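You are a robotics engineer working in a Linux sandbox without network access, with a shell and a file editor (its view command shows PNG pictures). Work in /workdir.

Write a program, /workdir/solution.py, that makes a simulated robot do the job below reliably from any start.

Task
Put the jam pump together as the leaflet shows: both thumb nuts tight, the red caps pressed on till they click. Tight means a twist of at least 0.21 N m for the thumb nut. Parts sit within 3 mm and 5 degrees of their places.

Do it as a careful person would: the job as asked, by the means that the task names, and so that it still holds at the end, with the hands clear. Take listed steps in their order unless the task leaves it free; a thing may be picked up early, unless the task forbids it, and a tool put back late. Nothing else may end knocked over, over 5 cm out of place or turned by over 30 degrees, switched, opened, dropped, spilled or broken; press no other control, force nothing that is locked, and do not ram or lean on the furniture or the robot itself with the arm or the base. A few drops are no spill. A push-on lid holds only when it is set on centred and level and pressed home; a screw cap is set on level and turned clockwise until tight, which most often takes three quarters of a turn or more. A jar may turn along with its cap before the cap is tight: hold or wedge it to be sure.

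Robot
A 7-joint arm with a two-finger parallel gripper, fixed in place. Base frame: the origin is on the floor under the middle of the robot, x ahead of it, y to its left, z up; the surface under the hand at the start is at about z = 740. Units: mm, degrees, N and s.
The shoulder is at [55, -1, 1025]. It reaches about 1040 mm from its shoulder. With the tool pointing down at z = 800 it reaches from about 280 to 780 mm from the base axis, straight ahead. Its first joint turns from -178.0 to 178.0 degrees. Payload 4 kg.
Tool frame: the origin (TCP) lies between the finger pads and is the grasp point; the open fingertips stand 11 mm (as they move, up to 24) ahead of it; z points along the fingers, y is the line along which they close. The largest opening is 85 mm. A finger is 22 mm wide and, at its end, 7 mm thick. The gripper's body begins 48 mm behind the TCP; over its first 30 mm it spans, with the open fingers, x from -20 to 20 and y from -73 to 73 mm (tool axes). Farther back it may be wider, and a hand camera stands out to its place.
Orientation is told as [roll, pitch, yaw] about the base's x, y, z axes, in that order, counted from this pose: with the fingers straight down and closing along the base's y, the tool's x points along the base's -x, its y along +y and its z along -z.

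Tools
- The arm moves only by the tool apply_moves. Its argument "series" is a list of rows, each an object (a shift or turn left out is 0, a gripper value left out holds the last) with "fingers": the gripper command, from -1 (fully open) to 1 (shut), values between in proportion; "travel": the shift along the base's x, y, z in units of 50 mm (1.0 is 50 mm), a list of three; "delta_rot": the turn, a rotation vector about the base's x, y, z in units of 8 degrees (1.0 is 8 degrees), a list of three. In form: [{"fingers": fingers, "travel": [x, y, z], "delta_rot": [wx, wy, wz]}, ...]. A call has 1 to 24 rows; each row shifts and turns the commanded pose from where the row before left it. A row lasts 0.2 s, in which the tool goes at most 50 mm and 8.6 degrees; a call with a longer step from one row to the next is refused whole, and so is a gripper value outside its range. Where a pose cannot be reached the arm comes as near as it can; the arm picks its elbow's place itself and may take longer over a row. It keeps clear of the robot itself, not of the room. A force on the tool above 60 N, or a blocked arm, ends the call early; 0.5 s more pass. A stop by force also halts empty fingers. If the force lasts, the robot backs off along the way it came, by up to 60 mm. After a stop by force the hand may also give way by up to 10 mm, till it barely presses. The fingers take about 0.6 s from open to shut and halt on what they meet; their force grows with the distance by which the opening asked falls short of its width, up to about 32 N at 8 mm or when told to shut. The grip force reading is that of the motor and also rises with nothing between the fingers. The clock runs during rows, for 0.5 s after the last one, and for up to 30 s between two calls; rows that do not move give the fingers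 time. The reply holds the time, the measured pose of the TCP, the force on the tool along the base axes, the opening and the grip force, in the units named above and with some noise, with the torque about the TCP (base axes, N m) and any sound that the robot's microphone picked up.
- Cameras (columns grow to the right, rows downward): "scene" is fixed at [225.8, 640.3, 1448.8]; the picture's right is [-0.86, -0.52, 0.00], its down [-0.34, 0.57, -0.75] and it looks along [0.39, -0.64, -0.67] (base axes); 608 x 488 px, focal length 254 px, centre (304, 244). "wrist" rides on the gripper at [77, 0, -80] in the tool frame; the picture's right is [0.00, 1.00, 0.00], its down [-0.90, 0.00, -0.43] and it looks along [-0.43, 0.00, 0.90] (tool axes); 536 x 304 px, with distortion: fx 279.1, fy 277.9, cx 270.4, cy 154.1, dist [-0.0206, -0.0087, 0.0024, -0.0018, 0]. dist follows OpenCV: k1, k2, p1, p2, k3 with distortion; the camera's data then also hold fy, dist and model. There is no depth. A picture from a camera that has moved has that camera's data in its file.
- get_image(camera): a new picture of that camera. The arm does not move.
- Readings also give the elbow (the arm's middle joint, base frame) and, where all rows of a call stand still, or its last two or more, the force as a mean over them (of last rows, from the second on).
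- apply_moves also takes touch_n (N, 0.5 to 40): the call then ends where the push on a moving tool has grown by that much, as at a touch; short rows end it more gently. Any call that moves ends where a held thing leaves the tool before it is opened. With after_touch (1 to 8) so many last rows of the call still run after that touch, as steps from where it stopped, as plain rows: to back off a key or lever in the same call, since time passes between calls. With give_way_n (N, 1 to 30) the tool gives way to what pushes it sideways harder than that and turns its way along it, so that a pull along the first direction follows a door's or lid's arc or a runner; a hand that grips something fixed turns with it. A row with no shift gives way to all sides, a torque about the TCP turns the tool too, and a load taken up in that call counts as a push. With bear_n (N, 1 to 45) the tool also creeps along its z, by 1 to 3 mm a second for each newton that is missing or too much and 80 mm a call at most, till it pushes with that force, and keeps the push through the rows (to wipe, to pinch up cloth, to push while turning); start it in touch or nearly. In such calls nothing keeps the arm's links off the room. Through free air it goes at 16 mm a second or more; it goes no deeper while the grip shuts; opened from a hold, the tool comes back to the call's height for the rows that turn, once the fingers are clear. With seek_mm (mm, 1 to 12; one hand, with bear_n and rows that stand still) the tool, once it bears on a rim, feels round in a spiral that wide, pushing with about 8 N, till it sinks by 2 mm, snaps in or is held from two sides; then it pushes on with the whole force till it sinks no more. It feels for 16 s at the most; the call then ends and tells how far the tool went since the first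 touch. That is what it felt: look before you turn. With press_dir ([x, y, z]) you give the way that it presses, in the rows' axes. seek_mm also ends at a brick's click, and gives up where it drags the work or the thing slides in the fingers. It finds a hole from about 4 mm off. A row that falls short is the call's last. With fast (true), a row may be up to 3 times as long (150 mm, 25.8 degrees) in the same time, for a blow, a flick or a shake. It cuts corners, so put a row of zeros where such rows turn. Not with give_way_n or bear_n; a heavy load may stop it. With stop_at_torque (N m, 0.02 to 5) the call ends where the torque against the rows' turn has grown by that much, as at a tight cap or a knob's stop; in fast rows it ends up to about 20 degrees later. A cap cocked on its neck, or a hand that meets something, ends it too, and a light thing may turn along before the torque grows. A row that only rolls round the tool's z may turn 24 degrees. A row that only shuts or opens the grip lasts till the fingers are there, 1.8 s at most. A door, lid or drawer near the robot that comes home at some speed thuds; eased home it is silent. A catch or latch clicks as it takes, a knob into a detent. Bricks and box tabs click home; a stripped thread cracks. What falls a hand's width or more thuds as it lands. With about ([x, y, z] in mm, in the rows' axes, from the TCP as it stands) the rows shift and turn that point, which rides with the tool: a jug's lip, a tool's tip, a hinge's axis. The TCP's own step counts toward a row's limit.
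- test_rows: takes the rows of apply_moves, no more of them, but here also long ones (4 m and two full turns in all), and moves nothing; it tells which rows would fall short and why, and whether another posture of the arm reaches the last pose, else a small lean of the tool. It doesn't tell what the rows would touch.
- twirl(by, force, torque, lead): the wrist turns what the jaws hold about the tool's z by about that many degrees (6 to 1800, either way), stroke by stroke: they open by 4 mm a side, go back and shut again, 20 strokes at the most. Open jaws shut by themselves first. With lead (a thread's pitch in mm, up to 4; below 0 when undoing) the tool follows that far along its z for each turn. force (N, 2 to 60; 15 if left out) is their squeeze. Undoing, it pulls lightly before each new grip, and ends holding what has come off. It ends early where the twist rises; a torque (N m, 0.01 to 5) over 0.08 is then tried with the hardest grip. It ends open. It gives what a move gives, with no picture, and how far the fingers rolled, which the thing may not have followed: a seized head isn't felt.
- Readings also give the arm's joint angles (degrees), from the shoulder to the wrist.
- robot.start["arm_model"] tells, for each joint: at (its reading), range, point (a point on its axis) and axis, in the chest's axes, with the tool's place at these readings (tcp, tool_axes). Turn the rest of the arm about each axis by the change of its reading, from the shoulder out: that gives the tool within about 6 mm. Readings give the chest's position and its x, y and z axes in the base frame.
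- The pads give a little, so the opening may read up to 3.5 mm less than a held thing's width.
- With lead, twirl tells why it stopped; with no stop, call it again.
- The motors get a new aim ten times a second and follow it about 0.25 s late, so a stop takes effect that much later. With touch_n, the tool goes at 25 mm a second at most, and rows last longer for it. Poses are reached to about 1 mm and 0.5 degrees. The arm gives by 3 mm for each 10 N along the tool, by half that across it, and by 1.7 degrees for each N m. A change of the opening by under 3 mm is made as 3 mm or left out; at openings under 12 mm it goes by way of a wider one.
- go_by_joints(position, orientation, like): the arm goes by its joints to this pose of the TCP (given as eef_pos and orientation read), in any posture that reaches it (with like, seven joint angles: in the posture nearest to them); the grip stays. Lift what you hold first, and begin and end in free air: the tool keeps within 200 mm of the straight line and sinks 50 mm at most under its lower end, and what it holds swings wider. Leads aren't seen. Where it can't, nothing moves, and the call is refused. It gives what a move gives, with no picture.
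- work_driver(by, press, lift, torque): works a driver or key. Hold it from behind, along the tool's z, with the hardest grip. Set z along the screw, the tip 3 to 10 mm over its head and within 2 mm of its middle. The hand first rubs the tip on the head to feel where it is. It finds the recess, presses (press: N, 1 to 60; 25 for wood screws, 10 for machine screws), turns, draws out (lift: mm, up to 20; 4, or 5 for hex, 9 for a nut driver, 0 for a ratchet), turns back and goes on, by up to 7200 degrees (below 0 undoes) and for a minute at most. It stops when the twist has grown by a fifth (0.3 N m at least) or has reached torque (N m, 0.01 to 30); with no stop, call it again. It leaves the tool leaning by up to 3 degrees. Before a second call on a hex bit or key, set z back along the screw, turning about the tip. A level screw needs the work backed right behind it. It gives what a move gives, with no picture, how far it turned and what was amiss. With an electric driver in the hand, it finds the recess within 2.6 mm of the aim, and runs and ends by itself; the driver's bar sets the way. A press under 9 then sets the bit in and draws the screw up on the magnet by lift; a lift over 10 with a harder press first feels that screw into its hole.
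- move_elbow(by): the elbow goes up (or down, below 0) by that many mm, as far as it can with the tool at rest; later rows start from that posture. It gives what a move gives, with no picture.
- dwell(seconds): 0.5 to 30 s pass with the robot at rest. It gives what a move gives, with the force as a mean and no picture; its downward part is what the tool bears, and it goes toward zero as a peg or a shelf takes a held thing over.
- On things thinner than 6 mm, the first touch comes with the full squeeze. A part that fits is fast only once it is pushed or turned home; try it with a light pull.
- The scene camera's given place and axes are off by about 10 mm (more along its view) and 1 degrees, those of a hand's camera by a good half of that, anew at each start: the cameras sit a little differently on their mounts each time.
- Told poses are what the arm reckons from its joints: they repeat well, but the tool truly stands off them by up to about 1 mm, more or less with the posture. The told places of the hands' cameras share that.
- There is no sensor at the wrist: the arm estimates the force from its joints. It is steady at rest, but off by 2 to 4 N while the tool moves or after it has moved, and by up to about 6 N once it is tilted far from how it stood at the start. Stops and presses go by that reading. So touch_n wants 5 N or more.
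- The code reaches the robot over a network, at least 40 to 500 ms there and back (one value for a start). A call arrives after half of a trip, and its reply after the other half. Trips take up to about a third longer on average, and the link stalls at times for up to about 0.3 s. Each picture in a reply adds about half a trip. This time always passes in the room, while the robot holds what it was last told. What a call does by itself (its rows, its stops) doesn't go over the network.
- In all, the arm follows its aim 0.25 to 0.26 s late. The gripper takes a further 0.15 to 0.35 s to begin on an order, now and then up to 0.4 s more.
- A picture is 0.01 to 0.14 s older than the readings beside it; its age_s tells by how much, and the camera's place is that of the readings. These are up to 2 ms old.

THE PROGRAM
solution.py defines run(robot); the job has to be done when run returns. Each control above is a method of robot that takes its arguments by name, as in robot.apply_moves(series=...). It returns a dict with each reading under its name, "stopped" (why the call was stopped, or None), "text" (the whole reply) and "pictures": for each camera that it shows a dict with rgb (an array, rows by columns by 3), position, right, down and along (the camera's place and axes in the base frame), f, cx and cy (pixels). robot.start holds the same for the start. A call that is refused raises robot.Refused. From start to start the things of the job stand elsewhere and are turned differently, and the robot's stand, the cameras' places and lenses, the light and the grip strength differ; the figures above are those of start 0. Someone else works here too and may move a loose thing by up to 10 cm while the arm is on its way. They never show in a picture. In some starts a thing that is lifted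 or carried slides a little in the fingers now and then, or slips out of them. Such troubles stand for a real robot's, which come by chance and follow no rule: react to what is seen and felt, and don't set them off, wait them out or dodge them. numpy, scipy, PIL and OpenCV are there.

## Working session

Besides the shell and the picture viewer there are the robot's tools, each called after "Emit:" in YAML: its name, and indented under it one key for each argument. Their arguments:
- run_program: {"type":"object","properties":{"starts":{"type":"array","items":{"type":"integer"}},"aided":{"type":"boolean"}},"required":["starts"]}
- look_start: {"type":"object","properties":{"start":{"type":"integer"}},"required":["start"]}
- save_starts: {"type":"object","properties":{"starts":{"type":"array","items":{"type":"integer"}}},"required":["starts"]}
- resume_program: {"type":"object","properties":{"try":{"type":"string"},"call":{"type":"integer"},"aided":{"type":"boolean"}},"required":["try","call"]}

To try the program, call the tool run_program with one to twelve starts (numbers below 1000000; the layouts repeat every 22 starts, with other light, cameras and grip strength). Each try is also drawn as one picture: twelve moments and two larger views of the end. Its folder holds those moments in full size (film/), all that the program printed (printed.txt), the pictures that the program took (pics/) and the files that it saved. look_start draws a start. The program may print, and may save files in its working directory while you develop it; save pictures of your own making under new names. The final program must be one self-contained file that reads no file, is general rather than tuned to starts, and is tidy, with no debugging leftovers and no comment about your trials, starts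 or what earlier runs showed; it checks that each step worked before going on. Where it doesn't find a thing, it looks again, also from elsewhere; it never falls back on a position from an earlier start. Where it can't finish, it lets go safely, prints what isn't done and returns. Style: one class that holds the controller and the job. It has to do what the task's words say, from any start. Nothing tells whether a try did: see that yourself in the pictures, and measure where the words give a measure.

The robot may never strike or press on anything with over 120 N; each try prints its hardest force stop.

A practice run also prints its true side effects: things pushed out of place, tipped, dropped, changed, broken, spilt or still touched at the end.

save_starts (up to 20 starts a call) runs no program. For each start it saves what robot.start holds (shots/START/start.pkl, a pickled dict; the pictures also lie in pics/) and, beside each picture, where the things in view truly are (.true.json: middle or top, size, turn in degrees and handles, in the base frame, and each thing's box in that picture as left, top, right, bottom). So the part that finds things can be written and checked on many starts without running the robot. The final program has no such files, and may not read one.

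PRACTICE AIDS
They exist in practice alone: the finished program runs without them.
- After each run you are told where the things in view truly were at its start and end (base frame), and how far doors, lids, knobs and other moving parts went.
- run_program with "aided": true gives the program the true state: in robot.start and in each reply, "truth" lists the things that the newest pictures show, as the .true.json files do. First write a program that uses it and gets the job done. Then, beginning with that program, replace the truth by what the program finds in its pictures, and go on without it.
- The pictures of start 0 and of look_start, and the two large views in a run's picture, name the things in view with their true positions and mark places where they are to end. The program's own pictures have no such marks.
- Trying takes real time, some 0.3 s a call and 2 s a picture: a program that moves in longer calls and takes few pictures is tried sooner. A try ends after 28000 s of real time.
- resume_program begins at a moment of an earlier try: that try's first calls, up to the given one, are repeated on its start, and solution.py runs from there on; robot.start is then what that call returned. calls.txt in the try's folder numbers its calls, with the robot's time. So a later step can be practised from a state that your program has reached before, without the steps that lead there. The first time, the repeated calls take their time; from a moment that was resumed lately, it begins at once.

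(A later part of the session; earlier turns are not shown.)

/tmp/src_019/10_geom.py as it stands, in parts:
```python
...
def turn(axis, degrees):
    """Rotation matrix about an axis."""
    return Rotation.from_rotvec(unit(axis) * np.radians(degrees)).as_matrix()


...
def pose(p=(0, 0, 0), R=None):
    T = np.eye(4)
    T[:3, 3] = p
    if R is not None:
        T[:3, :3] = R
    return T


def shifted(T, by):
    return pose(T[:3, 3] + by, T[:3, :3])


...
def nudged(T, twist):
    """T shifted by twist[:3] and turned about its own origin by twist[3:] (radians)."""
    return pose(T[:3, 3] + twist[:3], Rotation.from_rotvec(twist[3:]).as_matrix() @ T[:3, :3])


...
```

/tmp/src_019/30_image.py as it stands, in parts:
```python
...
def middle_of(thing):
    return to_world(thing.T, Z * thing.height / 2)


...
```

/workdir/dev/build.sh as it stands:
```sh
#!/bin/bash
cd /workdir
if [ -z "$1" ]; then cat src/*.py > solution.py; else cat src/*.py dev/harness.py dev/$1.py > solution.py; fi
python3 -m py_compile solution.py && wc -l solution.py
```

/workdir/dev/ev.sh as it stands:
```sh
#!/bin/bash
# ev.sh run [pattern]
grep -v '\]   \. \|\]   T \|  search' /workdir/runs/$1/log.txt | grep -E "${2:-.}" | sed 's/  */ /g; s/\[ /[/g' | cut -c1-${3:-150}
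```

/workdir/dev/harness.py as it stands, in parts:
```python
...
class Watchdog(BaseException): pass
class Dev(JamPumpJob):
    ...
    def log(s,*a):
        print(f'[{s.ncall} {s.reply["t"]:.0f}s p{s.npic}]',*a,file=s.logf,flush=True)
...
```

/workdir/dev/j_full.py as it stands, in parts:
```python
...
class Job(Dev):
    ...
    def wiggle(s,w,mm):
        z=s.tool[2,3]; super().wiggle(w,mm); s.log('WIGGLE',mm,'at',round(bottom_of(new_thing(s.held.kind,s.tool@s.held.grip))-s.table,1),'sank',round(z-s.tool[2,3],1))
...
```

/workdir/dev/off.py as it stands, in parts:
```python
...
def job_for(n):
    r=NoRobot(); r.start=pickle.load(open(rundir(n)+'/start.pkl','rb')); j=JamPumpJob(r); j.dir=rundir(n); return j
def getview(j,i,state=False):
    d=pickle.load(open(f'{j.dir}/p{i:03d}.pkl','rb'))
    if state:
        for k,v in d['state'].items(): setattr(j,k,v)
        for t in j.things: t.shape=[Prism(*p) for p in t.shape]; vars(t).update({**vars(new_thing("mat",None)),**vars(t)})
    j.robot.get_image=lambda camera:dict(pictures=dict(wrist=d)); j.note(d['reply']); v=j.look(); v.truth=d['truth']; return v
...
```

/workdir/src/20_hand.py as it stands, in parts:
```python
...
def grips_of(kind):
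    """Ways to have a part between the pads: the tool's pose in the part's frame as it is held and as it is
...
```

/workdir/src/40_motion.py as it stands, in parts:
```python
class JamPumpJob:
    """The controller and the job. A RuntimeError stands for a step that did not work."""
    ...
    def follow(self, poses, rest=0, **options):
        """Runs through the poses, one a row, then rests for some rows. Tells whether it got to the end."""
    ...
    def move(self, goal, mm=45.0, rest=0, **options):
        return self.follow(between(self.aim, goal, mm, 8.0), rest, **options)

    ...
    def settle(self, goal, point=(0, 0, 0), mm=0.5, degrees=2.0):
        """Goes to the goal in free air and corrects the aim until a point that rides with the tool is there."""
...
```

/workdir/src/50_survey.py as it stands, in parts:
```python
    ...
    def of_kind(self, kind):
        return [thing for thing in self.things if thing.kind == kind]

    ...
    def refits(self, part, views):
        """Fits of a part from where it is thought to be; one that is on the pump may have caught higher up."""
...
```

```bash
cd /workdir; cp dev/j_full.py dev/j_exp2.py; cat >> dev/j_exp2.py <<'EOF'
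Full=Job
class Job(Full):
    MAXREAL=1900; tested=False
    def spiral(s,way,r0,r1,n,pre=1.8):
        beat=np.arange(1,n)[:,None]; r=r0+(r1-r0)*beat/n
        shifts=r*(np.cos(0.8*beat)*X+np.sin(0.8*beat)*Y)+pre*way
        tw=np.sin(1.3*beat)*Z*1.3*np.minimum(r,2.4)/s.held.span
        s.follow([nudged(s.aim,t) for t in np.c_[shifts,tw]]+[shifted(s.aim,pre*way)])
    def ease(s,g,**k):
        if s.held.kind!='clamp plate' or g[2,3]>s.aim[2,3] or s.tested: return super().ease(g,**k)
        s.tested=True; top=shifted(g,Z*13.5); super().ease(top)
        def bot(): return s.tool[2,3]-g[2,3]+117
        def down(low):
            for _ in range(2):
                z=s.tool[2,3]
                if s.move(low,5,touch_n=7) or z-s.tool[2,3]<1: break
            return bot()<124.5
        def setup(k,mm=2.3):
            off=np.r_[turn(Z,100*k)@X*mm,0,0,np.radians(0.3)*(k%3-1)]
            s.move(nudged(top,off)); low=nudged(shifted(g,Z*5),off); return low,down(low)
        for k in range(20):
            m='ABCD'[k%4]; low,ok=setup(k); t=s.reply['t']; n=0; note=''
            while not ok and n<3:
                n+=1
                if m=='A': JamPumpJob.wiggle(s,-Z,0.6+1.2*n)
                if m=='B': s.follow([],rest=3,bear_n=10,seek_mm=3+n,press_dir=[0,0,-1]); note+=str(s.reply['stopped'])+str({a:b for a,b in s.reply.items() if 'seek' in a or 'felt' in a})[:150]; s.aim=s.tool.copy(); low=pose(np.r_[s.aim[:2,3],low[2,3]],s.aim[:3,:3])
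                if m=='C': s.spiral(-Z,1.2*n,1.2*n+1.2,24)
                if m=='D': s.spiral(-Z,1.2*n,1.2*n+1.2,24,1.0)
                ok=bot()<124.5 or down(low)
            s.log('EXP',m,n,ok,round(s.reply['t']-t),round(bot(),1),note)
            super().ease(shifted(s.aim,Z*(top[2,3]-s.aim[2,3])),push=18); s.move(top)
            if m=='B' and n: s.settle(top)
        for k in range(6):
            low,ok=setup(k,3)
            if not ok: s.log('EXP left on shoulder'); return 0
            super().ease(top,push=18)
        return super().ease(g)
    def attempt(s,step,slot):
        if step.kind=='thumb nut': raise Watchdog()
        return super().attempt(step,slot)
EOF
dev/build.sh j_exp2; cat dev/fake.py | head -60; python3 - <<'EOF'
exec(open('/workdir/dev/off.py').read())
for k in ('piston','cylinder'):
    T,tk,sp,c=grips_of(k)
    for i in np.argsort(c)[:14]: print(k,round(c[i],2),T[i][:3,3],T[i][:3,2])
    m=T[:,2,2]<-.99; print(np.c_[T[m][:,:3,3],c[m]])
j=job_for('019_start36'); V=[getview(j,i,True) for i in (84,85)]
p=j.of_kind('clamp plate')[0]
for f in j.refits(p,V): print(middle_of(f),f.quality)
V=[getview(j,i,True) for i in (86,87)];p=j.of_kind('clamp plate')[0]
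for f in j.refits(p,V): print(middle_of(f),f.quality)
EOF
```

```text
1853 solution.py
# kinematic dry run with a fake robot
import sys,pickle,os,json
os.makedirs('/tmp/fk',exist_ok=True); os.chdir('/tmp/fk')
exec(open('/workdir/solution.py').read())
class Fake:
    class Refused(Exception): pass
    def __init__(s,n):
        s.start=pickle.load(open(f'/workdir/shots/{n}/start.pkl','rb')); s.d=dict(s.start); s.T=pose(s.d['eef_pos'],FINGERS_DOWN)
        s.seat=[t for c in('scene','wrist') for t in json.load(open(f'/workdir/shots/{n}/pics/000_{c}.true.json'))['things'] if t['name']=='seat plate'][0]
    def rep(s,dt):
        s.d=dict(s.d,t=s.d['t']+dt,eef_pos=s.T[:3,3].round(1).tolist(),orientation=Rotation.from_matrix(s.T[:3,:3]@FINGERS_DOWN).as_euler('xyz',degrees=True).round(1).tolist()); return s.d
    def apply_moves(s,series,**k):
        assert 0<len(series)<=24
        for r in series:
            assert norm(r['travel'])<=1 and norm(r['delta_rot'])*8<=8.6
            s.T=nudged(s.T,np.r_[np.array(r['travel'])*50,np.radians(r['delta_rot'])*8])
        return s.rep(.2*len(series)+.7)
    def go_by_joints(s,position,orientation,like):
        s.T=pose(position,Rotation.from_euler('xyz',orientation,degrees=True).as_matrix()@FINGERS_DOWN); return s.rep(7)
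    def get_image(s,camera):
        P=dict(s.start['pictures']['wrist']); C=s.T@inv(pose(s.start['eef_pos'],FINGERS_DOWN))@camera_pose(P)
        P.update(position=C[:3,3],right=C[:3,0],down=C[:3,1],along=C[:3,2],rgb=np.full((304,536,3),150,np.uint8))
        uv=project(new_view(P,C),to_world(pose(s.seat['centre'],turn(Z,s.seat['yaw'])),[(114,26,5),(114,-26,5),(-114,-26,5),(-114,26,5)]))
        cv2.fillConvexPoly(P['rgb'],uv.astype(np.int32),(40,100,200)); return dict(pictures=dict(wrist=P))
for n in range(24):
    f=Fake(n); print(n,end=' '); run(f); print('   ',round(f.d['t']),[l.strip() for l in open('log.txt') if 'False' in l])
piston 0.18 [-8.15  0.   41.52] [0.87 0.   0.5 ]
piston 0.18 [ 8.15  0.   41.52] [-0.87  0.    0.5 ]
piston 0.18 [-6.21  0.   63.74] [ 0.77  0.   -0.64]
piston 0.18 [ 6.21  0.   63.74] [-0.77  0.   -0.64]
piston 0.19 [-9.85  0.   43.09] [0.94 0.   0.34]
piston 0.19 [ 9.85  0.   43.09] [-0.94  0.    0.34]
piston 0.2 [-6.15  0.   62.65] [ 0.5   0.   -0.87]
piston 0.2 [ 6.15  0.   62.65] [-0.5   0.   -0.87]
piston 0.21 [ 7.91  0.   61.42] [-0.64  0.   -0.77]
piston 0.21 [-7.91  0.   61.42] [ 0.64  0.   -0.77]
piston 0.22 [-9.42  0.   59.91] [ 0.77  0.   -0.64]
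piston 0.22 [ 9.42  0.   59.91] [-0.77  0.   -0.64]
piston 0.22 [-9.42  0.   44.09] [0.77 0.   0.64]
piston 0.22 [ 9.42  0.   44.09] [-0.77  0.    0.64]
[[  0.     0.   104.3    2.5 ]
 [  0.     0.    97.3    1.8 ]
 [ -5.     0.   104.3    5.5 ]
 [ -5.     0.    97.3    4.8 ]
 [  5.     0.   104.3    5.5 ]
 [  5.     0.    97.3    4.8 ]
 [  0.     0.    93.3    1.84]
 [  0.     0.    86.3    1.14]
 [ -5.     0.    93.3    4.84]
 [  5.     0.    93.3    4.84]
 [  0.     0.    82.3    1.18]
 [  0.     0.    75.3    0.48]]
cylinder 0.27 [ 0.    0.   19.02] [-0.  0.  1.]
cylinder 0.27 [ 7.01  0.   39.82] [-0.87  0.   -0.5 ]
cylinder 0.27 [-7.01  0.   39.82] [ 0.87  0.   -0.5 ]
cylinder 0.27 [ 1.91  0.   19.19] [-0.17  0.    0.98]
cylinder 0.27 [-1.91  0.   19.19] [0.17 0.   0.98]
cylinder 0.27 [ 3.23  0.   41.63] [-0.64  0.   -0.77]
cylinder 0.27 [-3.23  0.   41.63] [ 0.64  0.   -0.77]
cylinder 0.27 [ 3.02  0.   18.32] [0.17 0.   0.98]
cylinder 0.27 [-3.02  0.   18.32] [-0.17  0.    0.98]
cylinder 0.28 [ 5.2   0.   19.11] [-0.77  0.    0.64]
cylinder 0.28 [-5.2   0.   19.11] [0.77 0.   0.64]
cylinder 0.28 [ 3.76  0.   19.68] [-0.34  0.    0.94]
cylinder 0.28 [-3.76  0.   19.68] [0.34 0.   0.94]
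cylinder 0.28 [ 8.61  0.   38.45] [-0.94  0.   -0.34]
[[ 0.    0.   80.98  2.41]
 [ 0.    0.   73.98  1.71]
 [-5.    0.   80.98  5.41]
 [-5.    0.   73.98  4.71]
 [ 5.    0.   80.98  5.41]
 [ 5.    0.   73.98  4.71]
 [ 0.    0.   69.98  1.75]
 [ 0.    0.   62.98  1.05]
 [-5.    0.   69.98  4.75]
 [-5.    0.   62.98  4.05]
 [ 5.    0.   69.98  4.75]
 [ 5.    0.   62.98  4.05]
 [ 0.    0.   58.98  1.09]
 [ 0.    0.   51.98  0.39]
 [-5.    0.   58.98  4.09]
 [-5.    0.   51.98  3.39]
 [ 5.    0.   58.98  4.09]
 [ 5.    0.   51.98  3.39]]
[ 150.57 -524.39  870.99] 0.2858903863736514
[ 150.51 -524.79  860.96] -0.023236531707698377
[ 150.6  -524.22  871.6 ] 0.30471197403019523
[ 150.58 -525.83  861.5 ] 0.0079087042868611
[ 150.61 -525.37  860.96] 0.06727351281133709
[ 150.57 -524.21  870.29] 0.26653651186021093
```

Emit:
run_program:
  starts: [25,31,36,22,24,26,32,46,47,51,59,62]
  aided: true

```text
start 25: the program ran to its end; ended at 806 s after 447 calls; force stops 0; side effects: none; picture: runs/020_start25/film.png
truly, at the start (base frame, mm): seat plate middle [438.0, -515.0, 759.0], turned -134.0 degrees; clamp plate middle [502.0, -575.0, 759.0], turned -134.0 degrees; yoke bar middle [-8.0, -611.0, 746.0], turned 127.0 degrees; check valve middle [622.0, -152.0, 754.0], turned 124.0 degrees; cylinder middle [678.0, -415.0, 775.0], turned -75.0 degrees; piston middle [665.0, -298.0, 802.0], turned -135.0 degrees; check valve middle [278.0, -451.0, 751.0], turned 114.0 degrees; cylinder middle [382.0, -302.0, 758.0], turned -126.0 degrees; piston middle [623.0, -340.0, 802.0], turned -135.0 degrees; check valve middle [702.0, -266.0, 754.0], turned 126.0 degrees; cylinder middle [540.0, -289.0, 781.0], turned 62.0 degrees; piston middle [580.0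, -383.0, 802.0], turned -135.0 degrees; rod cap middle [420.0, -253.0, 748.0], turned -150.0 degrees; rod cap middle [326.0, -773.0, 748.0], turned -91.0 degrees; rod cap middle [86.0, -371.0, 748.0], turned 42.0 degrees; thumb nut middle [162.0, -614.0, 756.0], turned 135.0 degrees
truly, at the end (base frame, mm): seat plate middle [372.0, -442.0, 791.0], turned -135.0 degrees; clamp plate middle [371.0, -442.0, 861.0], turned -135.0 degrees; yoke bar middle [-8.0, -611.0, 746.0], turned 127.0 degrees; cylinder middle [337.0, -479.0, 821.0], turned -59.0 degrees; piston middle [337.0, -478.0, 854.0], turned -168.0 degrees; cylinder middle [409.0, -407.0, 821.0], turned 150.0 degrees; piston middle [372.0, -443.0, 854.0], turned -174.0 degrees; cylinder middle [373.0, -443.0, 821.0], turned 30.0 degrees; piston middle [408.0, -407.0, 855.0], turned -149.0 degrees; rod cap middle [420.0, -253.0, 748.0], turned -150.0 degrees; rod cap middle [326.0, -773.0, 748.0], turned -91.0 degrees; rod cap middle [86.0, -371.0, 748.0], turned 42.0 degrees; thumb nut middle [162.0, -614.0, 756.0], turned 135.0 degrees; thumb nut middle [290.0, -621.0, 756.0], turned 177.0 degrees; peg board middle [576.0, -294.0, 752.0], turned -135.0 degrees; plate rest middle [470.0, -545.0, 747.0], turned -134.0 degrees
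cylinder: the part has shifted too far in the fingers
cylinder: the part has shifted too far in the fingers
WATCHDOG
real 1318 cpu 102 pics 99 {'go_by_joints': 5, 'apply_moves': 883, 'get_image': 139} 14:15:05

start 31: the program ran to its end; ended at 881 s after 437 calls; force stops 0; side effects: none; picture: runs/020_start31/film.png
truly, at the start (base frame, mm): seat plate middle [631.0, 132.0, 759.0], turned -94.0 degrees; clamp plate middle [719.0, 125.0, 759.0], turned -94.0 degrees; yoke bar middle [705.0, -70.0, 750.0], turned 140.0 degrees; check valve middle [383.0, 265.0, 754.0], turned -134.0 degrees; cylinder middle [719.0, 311.0, 775.0], turned -70.0 degrees; piston middle [617.0, 452.0, 802.0], turned -93.0 degrees; check valve middle [436.0, 127.0, 754.0], turned 110.0 degrees; cylinder middle [729.0, 463.0, 775.0], turned 96.0 degrees; piston middle [614.0, 392.0, 802.0], turned -93.0 degrees; check valve middle [480.0, 398.0, 763.0], turned -70.0 degrees; cylinder middle [391.0, 324.0, 775.0], turned -59.0 degrees; piston middle [611.0, 332.0, 802.0], turned -93.0 degrees; rod cap middle [609.0, -98.0, 754.0], turned -21.0 degrees; rod cap middle [393.0, 163.0, 748.0], turned -78.0 degrees; rod cap middle [510.0, -1.0, 748.0], turned -130.0 degrees; thumb nut middle [390.0, -53.0, 750.0], turned 72.0 degrees
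truly, at the end (base frame, mm): seat plate middle [525.0, 150.0, 791.0], turned -90.0 degrees; clamp plate middle [525.0, 149.0, 861.0], turned -90.0 degrees; yoke bar middle [705.0, -70.0, 750.0], turned 140.0 degrees; cylinder middle [526.0, 149.0, 821.0], turned -57.0 degrees; piston middle [526.0, 100.0, 854.0], turned -120.0 degrees; cylinder middle [526.0, 101.0, 821.0], turned 141.0 degrees; piston middle [525.0, 150.0, 854.0], turned -103.0 degrees; cylinder middle [525.0, 200.0, 821.0], turned -74.0 degrees; piston middle [525.0, 200.0, 854.0], turned -104.0 degrees; rod cap middle [609.0, -98.0, 754.0], turned -21.0 degrees; rod cap middle [393.0, 163.0, 748.0], turned -78.0 degrees; rod cap middle [510.0, -1.0, 748.0], turned -130.0 degrees; thumb nut middle [390.0, -53.0, 750.0], turned 72.0 degrees; thumb nut middle [438.0, 61.0, 750.0], turned 25.0 degrees; parts board middle [565.0, -100.0, 743.0], turned -90.0 degrees; plate rest middle [675.0, 129.0, 747.0], turned -94.0 degrees
WATCHDOG
real 1345 cpu 87 pics 86 {'go_by_joints': 10, 'apply_moves': 934, 'get_image': 121} 14:15:33

start 36: the program ran to its end; ended at 968 s after 515 calls; force stops 0; side effects: none; picture: runs/020_start36/film.png
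truly, at the start (base frame, mm): seat plate middle [120.0, -632.0, 759.0], turned 177.0 degrees; clamp plate middle [116.0, -720.0, 759.0], turned 177.0 degrees; yoke bar middle [-243.0, -516.0, 746.0], turned -126.0 degrees; check valve middle [366.0, -402.0, 754.0], turned 138.0 degrees; cylinder middle [423.0, -539.0, 781.0], turned 96.0 degrees; piston middle [460.0, -631.0, 802.0], turned -180.0 degrees; check valve middle [506.0, -370.0, 754.0], turned 106.0 degrees; cylinder middle [297.0, -726.0, 775.0], turned 87.0 degrees; piston middle [400.0, -631.0, 802.0], turned -180.0 degrees; check valve middle [534.0, -571.0, 754.0], turned 77.0 degrees; cylinder middle [422.0, -706.0, 775.0], turned -173.0 degrees; piston middle [340.0, -631.0, 802.0], turned -180.0 degrees; rod cap middle [213.0, -444.0, 748.0], turned -52.0 degrees; rod cap middle [-26.0, -492.0, 754.0], turned 50.0 degrees; rod cap middle [-196.0, -680.0, 748.0], turned -161.0 degrees; thumb nut middle [112.0, -328.0, 750.0], turned 29.0 degrees
truly, at the end (base frame, mm): seat plate middle [150.0, -525.0, 791.0], turned -180.0 degrees; clamp plate middle [151.0, -520.0, 871.0], turned 177.0 degrees; yoke bar middle [-243.0, -516.0, 746.0], turned -126.0 degrees; cylinder middle [150.0, -525.0, 821.0], turned 126.0 degrees; piston middle [101.0, -521.0, 855.0], turned 148.0 degrees; piston middle [150.0, -522.0, 855.0], turned 152.0 degrees; cylinder middle [100.0, -525.0, 821.0], turned -127.0 degrees; piston middle [200.0, -523.0, 855.0], turned 79.0 degrees; rod cap middle [213.0, -444.0, 748.0], turned -52.0 degrees; rod cap middle [-26.0, -492.0, 754.0], turned 50.0 degrees; rod cap middle [-196.0, -680.0, 748.0], turned -161.0 degrees; thumb nut middle [112.0, -328.0, 750.0], turned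 29.0 degrees; thumb nut middle [176.0, -382.0, 750.0], turned 25.0 degrees; parts board middle [-100.0, -565.0, 743.0], turned 180.0 degrees; plate rest middle [118.0, -676.0, 747.0], turned 177.0 degrees; leaflet middle [150.0, -874.0, 873.0], turned -180.0 degrees
piston: the part slipped out of the fingers
clamp plate: the part slipped out of the fingers
WATCHDOG
real 1930 cpu 496 pics 123 {'go_by_joints': 6, 'apply_moves': 1098, 'get_image': 141} 14:15:06

start 22: the program ran to its end; ended at 702 s after 412 calls; force stops 0; side effects: none; picture: runs/020_start22/film.png
truly, at the start (base frame, mm): seat plate middle [484.0, -472.0, 759.0], turned -138.0 degrees; clamp plate middle [543.0, -538.0, 759.0], turned -138.0 degrees; yoke bar middle [403.0, -713.0, 746.0], turned 35.0 degrees; check valve middle [755.0, -224.0, 754.0], turned 62.0 degrees; cylinder middle [752.0, -351.0, 775.0], turned -7.0 degrees; piston middle [701.0, -262.0, 802.0], turned -135.0 degrees; check valve middle [671.0, -407.0, 754.0], turned -43.0 degrees; cylinder middle [541.0, -102.0, 775.0], turned 49.0 degrees; piston middle [658.0, -305.0, 802.0], turned -135.0 degrees; check valve middle [484.0, -51.0, 754.0], turned 106.0 degrees; cylinder middle [504.0, -270.0, 775.0], turned -74.0 degrees; piston middle [616.0, -347.0, 802.0], turned -135.0 degrees; rod cap middle [381.0, -264.0, 748.0], turned -4.0 degrees; rod cap middle [343.0, -360.0, 748.0], turned -65.0 degrees; rod cap middle [299.0, -480.0, 754.0], turned 64.0 degrees; thumb nut middle [59.0, -482.0, 750.0], turned -23.0 degrees
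truly, at the end (base frame, mm): seat plate middle [406.0, -407.0, 791.0], turned -135.0 degrees; clamp plate middle [406.0, -407.0, 861.0], turned -135.0 degrees; yoke bar middle [403.0, -713.0, 746.0], turned 35.0 degrees; cylinder middle [371.0, -442.0, 821.0], turned 38.0 degrees; piston middle [371.0, -442.0, 854.0], turned -165.0 degrees; cylinder middle [407.0, -407.0, 821.0], turned 49.0 degrees; piston middle [407.0, -407.0, 854.0], turned -165.0 degrees; cylinder middle [441.0, -372.0, 821.0], turned -104.0 degrees; piston middle [442.0, -371.0, 854.0], turned -151.0 degrees; rod cap middle [381.0, -264.0, 748.0], turned -4.0 degrees; rod cap middle [343.0, -360.0, 748.0], turned -65.0 degrees; rod cap middle [299.0, -480.0, 754.0], turned 64.0 degrees; thumb nut middle [59.0, -482.0, 750.0], turned -23.0 degrees; thumb nut middle [324.0, -295.0, 750.0], turned 100.0 degrees; plate rest middle [513.0, -505.0, 747.0], turned -138.0 degrees; parts board middle [258.0, -612.0, 743.0], turned -135.0 degrees
WATCHDOG
real 1241 cpu 111 pics 86 {'go_by_joints': 8, 'apply_moves': 793, 'get_image': 102} 14:14:42

start 24: the program ran to its end; ended at 718 s after 384 calls; force stops 0; side effects: none; picture: runs/020_start24/film.png
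truly, at the start (base frame, mm): seat plate middle [680.0, 21.0, 759.0], turned -95.0 degrees; clamp plate middle [767.0, 13.0, 759.0], turned -95.0 degrees; yoke bar middle [552.0, -338.0, 751.0], turned -102.0 degrees; check valve middle [520.0, 32.0, 754.0], turned -83.0 degrees; cylinder middle [531.0, 376.0, 775.0], turned 38.0 degrees; piston middle [682.0, 308.0, 802.0], turned -89.0 degrees; check valve middle [420.0, 319.0, 754.0], turned 35.0 degrees; cylinder middle [413.0, 243.0, 775.0], turned 96.0 degrees; piston middle [683.0, 248.0, 802.0], turned -89.0 degrees; check valve middle [765.0, 184.0, 754.0], turned 67.0 degrees; cylinder middle [390.0, 138.0, 775.0], turned -18.0 degrees; piston middle [684.0, 188.0, 802.0], turned -89.0 degrees; rod cap middle [642.0, -324.0, 754.0], turned -15.0 degrees; rod cap middle [658.0, -143.0, 748.0], turned 68.0 degrees; rod cap middle [747.0, -326.0, 748.0], turned -86.0 degrees; thumb nut middle [766.0, -166.0, 750.0], turned -19.0 degrees
truly, at the end (base frame, mm): seat plate middle [575.0, 1.0, 791.0], turned -90.0 degrees; clamp plate middle [575.0, 0.0, 861.0], turned -90.0 degrees; yoke bar middle [552.0, -338.0, 751.0], turned -102.0 degrees; cylinder middle [575.0, -48.0, 821.0], turned -52.0 degrees; piston middle [575.0, -49.0, 854.0], turned -118.0 degrees; cylinder middle [575.0, 0.0, 821.0], turned 51.0 degrees; piston middle [575.0, 0.0, 854.0], turned -105.0 degrees; cylinder middle [575.0, 50.0, 821.0], turned -48.0 degrees; piston middle [575.0, 50.0, 854.0], turned -106.0 degrees; rod cap middle [642.0, -324.0, 754.0], turned -15.0 degrees; rod cap middle [658.0, -143.0, 748.0], turned 68.0 degrees; rod cap middle [747.0, -326.0, 748.0], turned -86.0 degrees; thumb nut middle [766.0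, -166.0, 750.0], turned -19.0 degrees; thumb nut middle [444.0, -229.0, 750.0], turned 177.0 degrees; peg board middle [617.0, 246.0, 752.0], turned -89.0 degrees; plate rest middle [724.0, 17.0, 747.0], turned -95.0 degrees
WATCHDOG
real 1131 cpu 90 pics 86 {'go_by_joints': 6, 'apply_moves': 735, 'get_image': 120} 14:15:31

start 26: the program ran to its end; ended at 754 s after 440 calls; force stops 0; side effects: none; picture: runs/020_start26/film.png
truly, at the start (base frame, mm): seat plate middle [619.0, 69.0, 759.0], turned -88.0 degrees; clamp plate middle [707.0, 72.0, 759.0], turned -88.0 degrees; yoke bar middle [711.0, -268.0, 750.0], turned 0.0 degrees; check valve middle [699.0, 306.0, 754.0], turned -4.0 degrees; cylinder middle [702.0, 230.0, 775.0], turned 151.0 degrees; piston middle [631.0, 360.0, 802.0], turned -90.0 degrees; check valve middle [351.0, 339.0, 754.0], turned -102.0 degrees; cylinder middle [542.0, 191.0, 778.0], turned -115.0 degrees; piston middle [631.0, 300.0, 802.0], turned -90.0 degrees; check valve middle [788.0, 327.0, 754.0], turned 110.0 degrees; cylinder middle [304.0, 220.0, 775.0], turned -69.0 degrees; piston middle [631.0, 240.0, 802.0], turned -90.0 degrees; rod cap middle [550.0, -135.0, 754.0], turned -10.0 degrees; rod cap middle [313.0, -55.0, 748.0], turned 158.0 degrees; rod cap middle [600.0, -92.0, 748.0], turned 128.0 degrees; thumb nut middle [411.0, 109.0, 750.0], turned 150.0 degrees
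truly, at the end (base frame, mm): seat plate middle [525.0, 50.0, 791.0], turned -90.0 degrees; clamp plate middle [525.0, 50.0, 861.0], turned -90.0 degrees; yoke bar middle [711.0, -268.0, 750.0], turned 0.0 degrees; cylinder middle [524.0, 50.0, 821.0], turned -164.0 degrees; piston middle [526.0, 0.0, 854.0], turned -120.0 degrees; cylinder middle [526.0, -1.0, 821.0], turned -54.0 degrees; piston middle [525.0, 50.0, 854.0], turned -105.0 degrees; cylinder middle [525.0, 101.0, 821.0], turned -84.0 degrees; piston middle [525.0, 100.0, 854.0], turned -105.0 degrees; rod cap middle [313.0, -55.0, 748.0], turned 158.0 degrees; rod cap middle [600.0, -92.0, 748.0], turned 128.0 degrees; thumb nut middle [411.0, 109.0, 750.0], turned 150.0 degrees; thumb nut middle [380.0, -229.0, 750.0], turned -48.0 degrees; plate rest middle [663.0, 71.0, 747.0], turned -88.0 degrees; peg board middle [565.0, 300.0, 752.0], turned -90.0 degrees; parts board middle [591.0, -207.0, 743.0], turned -96.0 degrees
WATCHDOG
real 1313 cpu 111 pics 91 {'go_by_joints': 5, 'apply_moves': 875, 'get_image': 104} 14:14:42

start 32: the program ran to its end; ended at 678 s after 399 calls; force stops 0; side effects: none; picture: runs/020_start32/film.png
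truly, at the start (base frame, mm): seat plate middle [398.0, -565.0, 759.0], turned -139.0 degrees; clamp plate middle [455.0, -631.0, 759.0], turned -139.0 degrees; yoke bar middle [-10.0, -717.0, 746.0], turned -108.0 degrees; check valve middle [712.0, -444.0, 754.0], turned -127.0 degrees; cylinder middle [398.0, -185.0, 775.0], turned 127.0 degrees; piston middle [630.0, -333.0, 802.0], turned -135.0 degrees; check valve middle [469.0, -94.0, 754.0], turned -19.0 degrees; cylinder middle [430.0, -382.0, 781.0], turned 131.0 degrees; piston middle [588.0, -376.0, 802.0], turned -135.0 degrees; check valve middle [559.0, -482.0, 754.0], turned -50.0 degrees; cylinder middle [361.0, -333.0, 775.0], turned -59.0 degrees; piston middle [545.0, -418.0, 802.0], turned -135.0 degrees; rod cap middle [273.0, -402.0, 748.0], turned 124.0 degrees; rod cap middle [318.0, -830.0, 748.0], turned -170.0 degrees; rod cap middle [237.0, -422.0, 748.0], turned 174.0 degrees; thumb nut middle [141.0, -590.0, 756.0], turned 82.0 degrees
truly, at the end (base frame, mm): seat plate middle [335.0, -478.0, 791.0], turned -135.0 degrees; clamp plate middle [336.0, -478.0, 861.0], turned -135.0 degrees; yoke bar middle [-10.0, -717.0, 746.0], turned -108.0 degrees; piston middle [300.0, -513.0, 854.0], turned -164.0 degrees; piston middle [335.0, -478.0, 854.0], turned -165.0 degrees; piston middle [371.0, -442.0, 854.0], turned -152.0 degrees; rod cap middle [273.0, -402.0, 748.0], turned 124.0 degrees; rod cap middle [318.0, -830.0, 748.0], turned -170.0 degrees; rod cap middle [237.0, -422.0, 748.0], turned 174.0 degrees; thumb nut middle [141.0, -590.0, 756.0], turned 82.0 degrees; thumb nut middle [271.0, -712.0, 756.0], turned -57.0 degrees; peg board middle [541.0, -329.0, 752.0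], turned -135.0 degrees; plate rest middle [427.0, -598.0, 747.0], turned -139.0 degrees; parts board middle [190.0, -663.0, 743.0], turned -140.0 degrees
WATCHDOG
real 1108 cpu 86 pics 86 {'go_by_joints': 7, 'apply_moves': 739, 'get_image': 102} 14:15:33

start 46: the program ran to its end; ended at 675 s after 413 calls; force stops 0; side effects: none; picture: runs/020_start46/film.png
truly, at the start (base frame, mm): seat plate middle [680.0, 21.0, 759.0], turned -95.0 degrees; clamp plate middle [767.0, 13.0, 759.0], turned -95.0 degrees; yoke bar middle [552.0, -338.0, 751.0], turned -102.0 degrees; check valve middle [520.0, 32.0, 754.0], turned -83.0 degrees; cylinder middle [531.0, 376.0, 775.0], turned 38.0 degrees; piston middle [682.0, 308.0, 802.0], turned -89.0 degrees; check valve middle [420.0, 319.0, 754.0], turned 35.0 degrees; cylinder middle [413.0, 243.0, 775.0], turned 96.0 degrees; piston middle [683.0, 248.0, 802.0], turned -89.0 degrees; check valve middle [765.0, 184.0, 754.0], turned 67.0 degrees; cylinder middle [390.0, 138.0, 775.0], turned -18.0 degrees; piston middle [684.0, 188.0, 802.0], turned -89.0 degrees; rod cap middle [642.0, -324.0, 754.0], turned -15.0 degrees; rod cap middle [658.0, -143.0, 748.0], turned 68.0 degrees; rod cap middle [747.0, -326.0, 748.0], turned -86.0 degrees; thumb nut middle [766.0, -166.0, 750.0], turned -19.0 degrees
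truly, at the end (base frame, mm): seat plate middle [575.0, 0.0, 791.0], turned -90.0 degrees; clamp plate middle [574.0, 0.0, 861.0], turned -90.0 degrees; yoke bar middle [552.0, -338.0, 751.0], turned -102.0 degrees; piston middle [575.0, -49.0, 854.0], turned -118.0 degrees; cylinder middle [575.0, 1.0, 821.0], turned 127.0 degrees; piston middle [575.0, 1.0, 854.0], turned -105.0 degrees; cylinder middle [576.0, 49.0, 821.0], turned -3.0 degrees; piston middle [575.0, 50.0, 854.0], turned -105.0 degrees; rod cap middle [642.0, -324.0, 754.0], turned -15.0 degrees; rod cap middle [658.0, -143.0, 748.0], turned 68.0 degrees; rod cap middle [747.0, -326.0, 748.0], turned -86.0 degrees; thumb nut middle [766.0, -166.0, 750.0], turned -19.0 degrees; thumb nut middle [444.0, -229.0, 750.0], turned 177.0 degrees; plate rest middle [724.0, 17.0, 747.0], turned -95.0 degrees; peg board middle [617.0, 246.0, 752.0], turned -89.0 degrees; parts board middle [604.0, -251.0, 743.0], turned -91.0 degrees
cylinder: the part slipped out of the fingers
WATCHDOG
real 1111 cpu 96 pics 93 {'go_by_joints': 9, 'apply_moves': 709, 'get_image': 111} 14:15:06

start 47: the program ran to its end; ended at 702 s after 423 calls; force stops 0; side effects: none; picture: runs/020_start47/film.png
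truly, at the start (base frame, mm): seat plate middle [438.0, -515.0, 759.0], turned -134.0 degrees; clamp plate middle [502.0, -575.0, 759.0], turned -134.0 degrees; yoke bar middle [-8.0, -611.0, 746.0], turned 127.0 degrees; check valve middle [622.0, -152.0, 754.0], turned 124.0 degrees; cylinder middle [678.0, -415.0, 775.0], turned -75.0 degrees; piston middle [665.0, -298.0, 802.0], turned -135.0 degrees; check valve middle [278.0, -451.0, 751.0], turned 114.0 degrees; cylinder middle [382.0, -302.0, 758.0], turned -126.0 degrees; piston middle [623.0, -340.0, 802.0], turned -135.0 degrees; check valve middle [702.0, -266.0, 754.0], turned 126.0 degrees; cylinder middle [540.0, -289.0, 781.0], turned 62.0 degrees; piston middle [580.0, -383.0, 802.0], turned -135.0 degrees; rod cap middle [420.0, -253.0, 748.0], turned -150.0 degrees; rod cap middle [326.0, -773.0, 748.0], turned -91.0 degrees; rod cap middle [86.0, -371.0, 748.0], turned 42.0 degrees; thumb nut middle [162.0, -614.0, 756.0], turned 135.0 degrees
truly, at the end (base frame, mm): seat plate middle [371.0, -443.0, 791.0], turned -135.0 degrees; clamp plate middle [371.0, -443.0, 861.0], turned -135.0 degrees; yoke bar middle [-8.0, -611.0, 746.0], turned 127.0 degrees; piston middle [335.0, -478.0, 854.0], turned -164.0 degrees; piston middle [371.0, -442.0, 854.0], turned -168.0 degrees; piston middle [406.0, -407.0, 854.0], turned -151.0 degrees; rod cap middle [420.0, -253.0, 748.0], turned -150.0 degrees; rod cap middle [326.0, -773.0, 748.0], turned -91.0 degrees; rod cap middle [86.0, -371.0, 748.0], turned 42.0 degrees; thumb nut middle [162.0, -614.0, 756.0], turned 135.0 degrees; thumb nut middle [290.0, -621.0, 756.0], turned 177.0 degrees; peg board middle [576.0, -294.0, 752.0], turned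 -135.0 degrees; plate rest middle [470.0, -545.0, 747.0], turned -134.0 degrees; parts board middle [249.0, -655.0, 743.0], turned -127.0 degrees
WATCHDOG
real 1252 cpu 101 pics 88 {'go_by_joints': 11, 'apply_moves': 844, 'get_image': 102} 14:14:42

start 51: the program ran to its end; ended at 748 s after 422 calls; force stops 0; side effects: none; picture: runs/020_start51/film.png
truly, at the start (base frame, mm): seat plate middle [560.0, -396.0, 759.0], turned -131.0 degrees; clamp plate middle [626.0, -454.0, 759.0], turned -131.0 degrees; yoke bar middle [163.0, -378.0, 746.0], turned -125.0 degrees; check valve middle [401.0, -306.0, 754.0], turned 83.0 degrees; cylinder middle [723.0, -34.0, 775.0], turned -5.0 degrees; piston middle [771.0, -192.0, 802.0], turned -135.0 degrees; check valve middle [810.0, -267.0, 754.0], turned 14.0 degrees; cylinder middle [549.0, -32.0, 775.0], turned 0.0 degrees; piston middle [729.0, -234.0, 802.0], turned -135.0 degrees; check valve middle [702.0, -196.0, 760.0], turned -32.0 degrees; cylinder middle [454.0, -176.0, 775.0], turned -143.0 degrees; piston middle [687.0, -277.0, 802.0], turned -135.0 degrees; rod cap middle [408.0, -621.0, 754.0], turned -11.0 degrees; rod cap middle [388.0, -371.0, 754.0], turned 14.0 degrees; rod cap middle [471.0, -644.0, 748.0], turned -99.0 degrees; thumb nut middle [155.0, -565.0, 750.0], turned -33.0 degrees
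truly, at the end (base frame, mm): seat plate middle [477.0, -337.0, 791.0], turned -135.0 degrees; clamp plate middle [477.0, -336.0, 861.0], turned -135.0 degrees; yoke bar middle [163.0, -378.0, 746.0], turned -125.0 degrees; cylinder middle [442.0, -372.0, 821.0], turned -49.0 degrees; piston middle [442.0, -371.0, 854.0], turned -165.0 degrees; cylinder middle [477.0, -337.0, 821.0], turned -45.0 degrees; piston middle [477.0, -336.0, 854.0], turned -151.0 degrees; cylinder middle [513.0, -301.0, 821.0], turned -159.0 degrees; piston middle [513.0, -301.0, 854.0], turned -150.0 degrees; rod cap middle [408.0, -621.0, 754.0], turned -11.0 degrees; rod cap middle [471.0, -644.0, 748.0], turned -99.0 degrees; thumb nut middle [373.0, -257.0, 750.0], turned 133.0 degrees; plate rest middle [593.0, -425.0, 747.0], turned -131.0 degrees; peg board middle [682.0, -188.0, 752.0], turned -135.0 degrees; parts board middle [352.0, -537.0, 743.0], turned -122.0 degrees
WATCHDOG
real 1219 cpu 101 pics 91 {'go_by_joints': 8, 'apply_moves': 808, 'get_image': 111} 14:15:04

start 59: the program ran to its end; ended at 842 s after 458 calls; force stops 0; side effects: none; picture: runs/020_start59/film.png
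truly, at the start (base frame, mm): seat plate middle [441.0, -513.0, 759.0], turned -139.0 degrees; clamp plate middle [499.0, -579.0, 759.0], turned -139.0 degrees; yoke bar middle [322.0, -732.0, 751.0], turned -169.0 degrees; check valve middle [720.0, -242.0, 754.0], turned 108.0 degrees; cylinder middle [654.0, -200.0, 757.0], turned 136.0 degrees; piston middle [666.0, -312.0, 802.0], turned -134.0 degrees; check valve middle [292.0, -226.0, 754.0], turned -164.0 degrees; cylinder middle [535.0, -352.0, 781.0], turned 45.0 degrees; piston middle [624.0, -355.0, 802.0], turned -134.0 degrees; check valve middle [690.0, -414.0, 754.0], turned -134.0 degrees; cylinder middle [599.0, -127.0, 775.0], turned 91.0 degrees; piston middle [582.0, -398.0, 802.0], turned -134.0 degrees; thumb nut middle [305.0, -405.0, 750.0], turned -39.0 degrees; peg board middle [576.0, -309.0, 752.0], turned -134.0 degrees
truly, at the end (base frame, mm): seat plate middle [371.0, -442.0, 791.0], turned -135.0 degrees; clamp plate middle [371.0, -443.0, 861.0], turned -135.0 degrees; yoke bar middle [322.0, -732.0, 751.0], turned -169.0 degrees; cylinder middle [335.0, -477.0, 821.0], turned 120.0 degrees; piston middle [336.0, -477.0, 854.0], turned -162.0 degrees; cylinder middle [406.0, -406.0, 821.0], turned 1.0 degrees; piston middle [371.0, -442.0, 854.0], turned -150.0 degrees; cylinder middle [371.0, -442.0, 821.0], turned 1.0 degrees; piston middle [406.0, -407.0, 854.0], turned -149.0 degrees; rod cap middle [346.0, -631.0, 748.0], turned -75.0 degrees; rod cap middle [314.0, -321.0, 748.0], turned -168.0 degrees; thumb nut middle [305.0, -405.0, 750.0], turned -39.0 degrees; thumb nut middle [147.0, -473.0, 750.0], turned -8.0 degrees; plate rest middle [470.0, -546.0, 747.0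], turned -139.0 degrees; parts board middle [223.0, -682.0, 743.0], turned -123.0 degrees; peg board middle [576.0, -309.0, 752.0], turned -134.0 degrees
clamp plate: the part is not seen in its place
WATCHDOG
real 1336 cpu 104 pics 93 {'go_by_joints': 6, 'apply_moves': 919, 'get_image': 106} 14:15:34

start 62: the program ran to its end; ended at 855 s after 507 calls; force stops 0; side effects: none; picture: runs/020_start62/film.png
truly, at the start (base frame, mm): seat plate middle [626.0, 0.0, 759.0], turned -90.0 degrees; clamp plate middle [714.0, 0.0, 759.0], turned -90.0 degrees; yoke bar middle [686.0, -204.0, 752.0], turned 137.0 degrees; check valve middle [526.0, 398.0, 754.0], turned -119.0 degrees; cylinder middle [589.0, 171.0, 764.0], turned -17.0 degrees; piston middle [631.0, 310.0, 802.0], turned -90.0 degrees; check valve middle [578.0, 374.0, 754.0], turned -107.0 degrees; cylinder middle [387.0, 268.0, 775.0], turned 141.0 degrees; piston middle [631.0, 250.0, 802.0], turned -90.0 degrees; check valve middle [714.0, 315.0, 754.0], turned -13.0 degrees; cylinder middle [426.0, 123.0, 757.0], turned 86.0 degrees; piston middle [633.0, 191.0, 802.0], turned -87.0 degrees; rod cap middle [463.0, -314.0, 748.0], turned 158.0 degrees; rod cap middle [375.0, -51.0, 748.0], turned 43.0 degrees; rod cap middle [616.0, -391.0, 748.0], turned -175.0 degrees; thumb nut middle [493.0, -201.0, 753.0], turned 31.0 degrees
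truly, at the end (base frame, mm): seat plate middle [526.0, 1.0, 791.0], turned -90.0 degrees; clamp plate middle [525.0, 1.0, 861.0], turned -90.0 degrees; yoke bar middle [686.0, -204.0, 752.0], turned 137.0 degrees; cylinder middle [526.0, 0.0, 821.0], turned 101.0 degrees; piston middle [526.0, -49.0, 854.0], turned -117.0 degrees; cylinder middle [526.0, -49.0, 821.0], turned 126.0 degrees; piston middle [526.0, 0.0, 854.0], turned -120.0 degrees; cylinder middle [526.0, 50.0, 821.0], turned 105.0 degrees; piston middle [526.0, 50.0, 854.0], turned -101.0 degrees; rod cap middle [463.0, -314.0, 748.0], turned 158.0 degrees; rod cap middle [375.0, -51.0, 748.0], turned 43.0 degrees; rod cap middle [616.0, -391.0, 748.0], turned -175.0 degrees; thumb nut middle [493.0, -201.0, 753.0], turned 31.0 degrees; thumb nut middle [703.0, -352.0, 750.0], turned -137.0 degrees; plate rest middle [670.0, 0.0, 747.0], turned -90.0 degrees; peg board middle [565.0, 250.0, 752.0], turned -90.0 degrees
clamp plate: the part is not seen in its place
clamp plate: the part does not go in
WATCHDOG
real 1456 cpu 139 pics 111 {'go_by_joints': 9, 'apply_moves': 961, 'get_image': 127} 14:14:42
```

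```bash
cd /workdir; for r in runs/020_*; do echo -n "$(basename $r): "; grep EXP $r/log.txt | sed 's/^\[[^]]*\] EXP //' | awk '$2!=0{printf "%s%s%s(%s) ",$1,$2,($3=="True"?"+":"-"),$4}'; echo; done; grep -h 'EXP B [123]' runs/020_*/log.txt | cut -c1-260 | head -12
```

```text
020_start22: A3+(18) B1+(4) C3-(19) D3+(18) A3+(18) C2+(12) 
020_start24: 
020_start25: A3+(22) 
020_start26: A3+(18) B1+(7) C2+(12) D3+(18) D1+(5) A1+(5) D1+(5) A2+(12) 
020_start31: A2+(13) B1+(5) C1+(7) D2+(14) A3-(20) B1+(4) C3-(21) D2+(14) A1+(6) C3-(20) D1+(7) B1+(6) C3-(20) D1+(7) B1+(11) 
020_start32: A2+(12) D2+(12) D2+(12) D2+(12) C2+(12) 
020_start36: A3-(18) B3+(42) A3-(18) B1+(17) D1+(5) B1+(17) D1+(5) B1+(12) 
020_start46: A3+(18) 
020_start47: A3+(18) B1+(6) C3+(18) D2+(12) A3-(18) C3+(18) 
020_start51: A3+(18) D1+(6) A3+(18) B1+(5) D1+(6) A3+(18) B1+(5) C3+(18) C1+(6) B1+(13) 
020_start59: A2+(12) B1+(6) C3+(19) D1+(6) A3-(19) C3+(18) D1+(5) A3+(18) B1+(6) C1+(6) D3+(18) B1+(6) C1+(6) D2+(12) A2+(12) B1+(11) C2+(12) D2+(12) lefton-() 
020_start62: A3+(18) B1+(4) 
[286 518s p84] EXP B 1 True 4 115.6 stopped in row 3: it sank and bears again, or is held from two sides; the commanded pose is now the measured one{}
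[312 584s p89] EXP B 1 True 7 115.0 stopped in row 3: it sank and bears again, or is held from two sides; the commanded pose is now the measured one{}
[279 569s p84] EXP B 1 True 5 117.3 stopped in row 3: it sank and bears again, or is held from two sides; the commanded pose is now the measured one{}
[313 642s p84] EXP B 1 True 4 116.8 stopped in row 3: it sank and bears again, or is held from two sides; the commanded pose is now the measured one{}
[372 765s p84] EXP B 1 True 6 116.2 stopped in row 3: it sank and bears again, or is held from two sides; the commanded pose is now the measured one{}
[400 827s p84] EXP B 1 True 11 116.1 stopped in row 3: it sank and bears again, or is held from two sides; the commanded pose is now the measured one{}
[334 629s p96] EXP B 3 True 42 124.2 None{}stopped in row 3: it sank and bears again, or is held from two sides; the commanded pose is now the measured one{}None{}
[359 680s p96] EXP B 1 True 17 123.5 None{}
[395 732s p96] EXP B 1 True 17 122.4 None{}
[416 767s p96] EXP B 1 True 12 122.6 stopped in row 3: it sank and bears again, or is held from two sides; the commanded pose is now the measured one{}
[294 528s p86] EXP B 1 True 6 115.2 stopped in row 3: it sank and bears again, or is held from two sides; the commanded pose is now the measured one{}
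[319 593s p89] EXP B 1 True 5 115.4 stopped in row 3: it sank and bears again, or is held from two sides; the commanded pose is now the measured one{}
```

```bash
cd /workdir; dev/ev.sh 020_start25 | grep -B9 -A3 'shifted too far' | cut -c1-150; echo; dev/ev.sh 020_start36 | tail -14; echo; dev/ev.sh 020_start62 | grep -A60 'EXP B 1' | grep -v 'EXP . 0' | head -60
```

```text
[118 250s p39] PLAN cylinder 0s cost 4.8 grip [30.51 0. 31.48] pitch -60 drop 1 span 36 q [-47. 39. -0. 138. 13. -27. -1.]
[120 256s p40] SEEN [0.5 -0.5 0. ] ERR [0.15 0.59 -0.39] tilt 90 yaw -126.0
[125 262s p41] GRIP 0 d [-0.1 0.29 -0.06] rot [-0. -0. 0.] q [0.03] ERR [0.12 0.69 -0.36] tilt 90 yaw -126.0
[129 272s p42] GRIP 3 d [3.68 -0.28 -3.03] rot [-0. 7.69 -0. ] q [-0.] ERR [0.56 -0.53 -1.6 ] tilt 0 yaw 148.0
[133 282s p42] WIGGLE 1.4 at 57.0 sank 0.9
[135 288s p42] WIGGLE 1.9 at 53.4 sank 0.2
[136 289s p42] LEFT ease 6.4
[137 291s p42] LEFT ease 5.4
[139 292s p43] GRIP 3 d [0.49 0.35 -0.58] rot [-0. 1.12 0. ] q [0.1] ERR [0.12 0.29 -0.89] tilt 8 yaw 148.0
[139 292s p43] TROUBLE the part has shifted too far in the fingers
[141 297s p44] GRIP 3 d [-1.2 -0.18 2.8 ] rot [-0. -0.46 0. ] q [0.22] ERR [-1.07 -1.57 -3.4 ] tilt 81 yaw 100.0
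[144 302s p44] LEFT 2.3 of 21.0
[146 306s p44] ATTEMPT cylinder
[150 313s p46] INSPECT True cylinde [72.7 -498.68 759.58] ax89.5 h-36.9 q0.46f ERR [0.7 -0.68 1.58] tilt 90 yaw 93.0
[150 313s p46] PLAN cylinder 0s cost 5.2 grip [35.51 0. 31.48] pitch -60 drop 1 span 36 q [-70. 51. -0. 91. 36. 53. -134.]
[152 321s p47] SEEN [0. 0. 0.] ERR [0.7 -0.68 1.58] tilt 90 yaw 93.0
[159 330s p48] GRIP 0 d [-0.92 -0.01 -0.51] rot [-0. 0. 0.] q [-0.01] ERR [1.73 0.76 2.58] tilt 90 yaw 93.0
[162 337s p49] GRIP 3 d [4.7 0.21 -4.33] rot [0. 9.78 0. ] q [0.13] ERR [-1.58 -0.56 -0.99] tilt 0 yaw 150.0
[162 337s p49] TROUBLE the part has shifted too far in the fingers
[164 342s p50] GRIP 3 d [-1. -0.33 2.66] rot [-0. 0.01 0. ] q [0.22] ERR [-1.85 -0.08 -0.12] tilt 80 yaw 101.0
[167 347s p50] LEFT 5.8 of 21.0
[169 350s p50] ATTEMPT cylinder

[442 790s p96] LEFT ease 6.6
[446 794s p96] LEFT ease 5.2
[448 800s p96] WIGGLE 1.4 at 121.0 sank 0.2
[450 807s p96] WIGGLE 1.9 at 121.2 sank 0.1
[452 813s p96] WIGGLE 2.4 at 121.6 sank 0.1
[453 814s p96] LEFT ease 9.5
[455 821s p96] WIGGLE 1.4 at 127.2 sank -1.6
[457 828s p96] WIGGLE 1.9 at 130.5 sank -1.4
[459 835s p96] WIGGLE 2.4 at 132.0 sank -0.8
[460 837s p96] LEFT ease 40.7
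[461 838s p96] TROUBLE the part slipped out of the fingers
[461 838s p96] ATTEMPT clamp plate
[481 921s p106] INSPECT False clamp p [-175.43 -545.12 763.96] ax90.0 h89.2 q0.03L ERR [-326.43 -25.12 -107.04] tilt 11 yaw 177.0
[485 930s p108] INSPECT False clamp p [-109.22 -666.66 779.63] ax84.2 h0.3 q0.01f ERR [-260.22 -146.66 -91.37] tilt 11 yaw 177.0

[303 562s p93] EXP B 1 True 4 114.3 stopped in row 3: it sank and bears again, or is held from two sides; the commanded pose is now the measured one{}
[309 568s p93] LEFT ease 2.8
[313 572s p93] LEFT ease 3.1
[322 580s p93] LEFT ease 2.6
[326 584s p93] LEFT ease 2.8
[331 589s p93] LEFT ease 3.9
[336 594s p93] LEFT ease 3.3
[340 597s p93] LEFT ease 1.7
[344 601s p93] LEFT ease 2.7
[349 606s p93] LEFT ease 2.1
[353 609s p93] LEFT ease 2.6
[357 613s p93] LEFT ease 3.2
[362 618s p93] LEFT ease 3.2
[366 621s p93] LEFT ease 3.3
[370 625s p93] LEFT ease 2.8
[375 630s p93] LEFT ease 3.0
[379 633s p93] LEFT ease 2.9
[384 638s p93] LEFT ease 3.8
[388 642s p93] LEFT ease 3.2
[391 644s p93] LEFT ease 3.0
[394 647s p93] LEFT ease 2.8
[397 650s p93] LEFT ease 2.3
[401 654s p93] LEFT ease 2.9
[404 657s p93] LEFT ease 3.0
[405 658s p93] LEFT ease 1.7
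[410 665s p95] CHECK clamp p [525.85 0.34 860.96] ax0.0 h-90.0 q0.28L [0. 0. 0.] ERR [-0.15 -0.66 -4.04] tilt 4 yaw -90.0
[410 665s p95] TROUBLE the part is not seen in its place
[410 665s p95] ATTEMPT clamp plate
[414 671s p97] INSPECT True clamp p [527.32 0.9 862.8 ] ax6.5 h-89.9 q0.24f ERR [1.32 -0.1 -2.2 ] tilt 4 yaw -90.0
[414 671s p97] PLAN clamp plate 0s cost 1.2 grip [-0. 0. 18.24] pitch 0 drop 1 span 48 q [2. 29. 0. 103. 5. 42. -95.]
[416 679s p98] SEEN [-1. 0. 0.] ERR [1.32 -0.1 -2.2 ] tilt 4 yaw -90.0
[423 686s p99] GRIP 0 d [-4.05 0.6 -0.21] rot [-1.59 2.11 -0.11] q [-0.02] ERR [-0.29 4.12 -2.28] tilt 4 yaw -90.0
[427 692s p100] GRIP 3 d [0.21 0.2 2.16] rot [-1.22 1.6 0.03] q [-0.06] ERR [0.03 4.68 -4.17] tilt 4 yaw -90.0
[430 700s p100] WIGGLE 1.4 at 166.1 sank 0.1
[432 706s p100] WIGGLE 1.9 at 165.1 sank 0.0
[434 713s p100] WIGGLE 2.4 at 164.6 sank 0.1
[435 714s p100] LEFT ease 48.3
[438 716s p101] GRIP 3 d [-1.26 -0.08 -0.88] rot [-2.82 3.95 0.1 ] q [-0.07] ERR [-0.31 6.34 -4.77] tilt 2 yaw -90.0
[444 726s p101] WIGGLE 1.4 at 166.5 sank 0.2
[446 733s p101] WIGGLE 1.9 at 166.5 sank 0.1
[448 739s p101] WIGGLE 2.4 at 166.1 sank 0.1
[449 740s p101] LEFT ease 48.8
[452 742s p102] GRIP 3 d [-0.12 -0.03 -0.42] rot [1.09 -0.72 -0.15] q [-0.13] ERR [0.25 5.95 -4.2 ] tilt 5 yaw -90.0
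```

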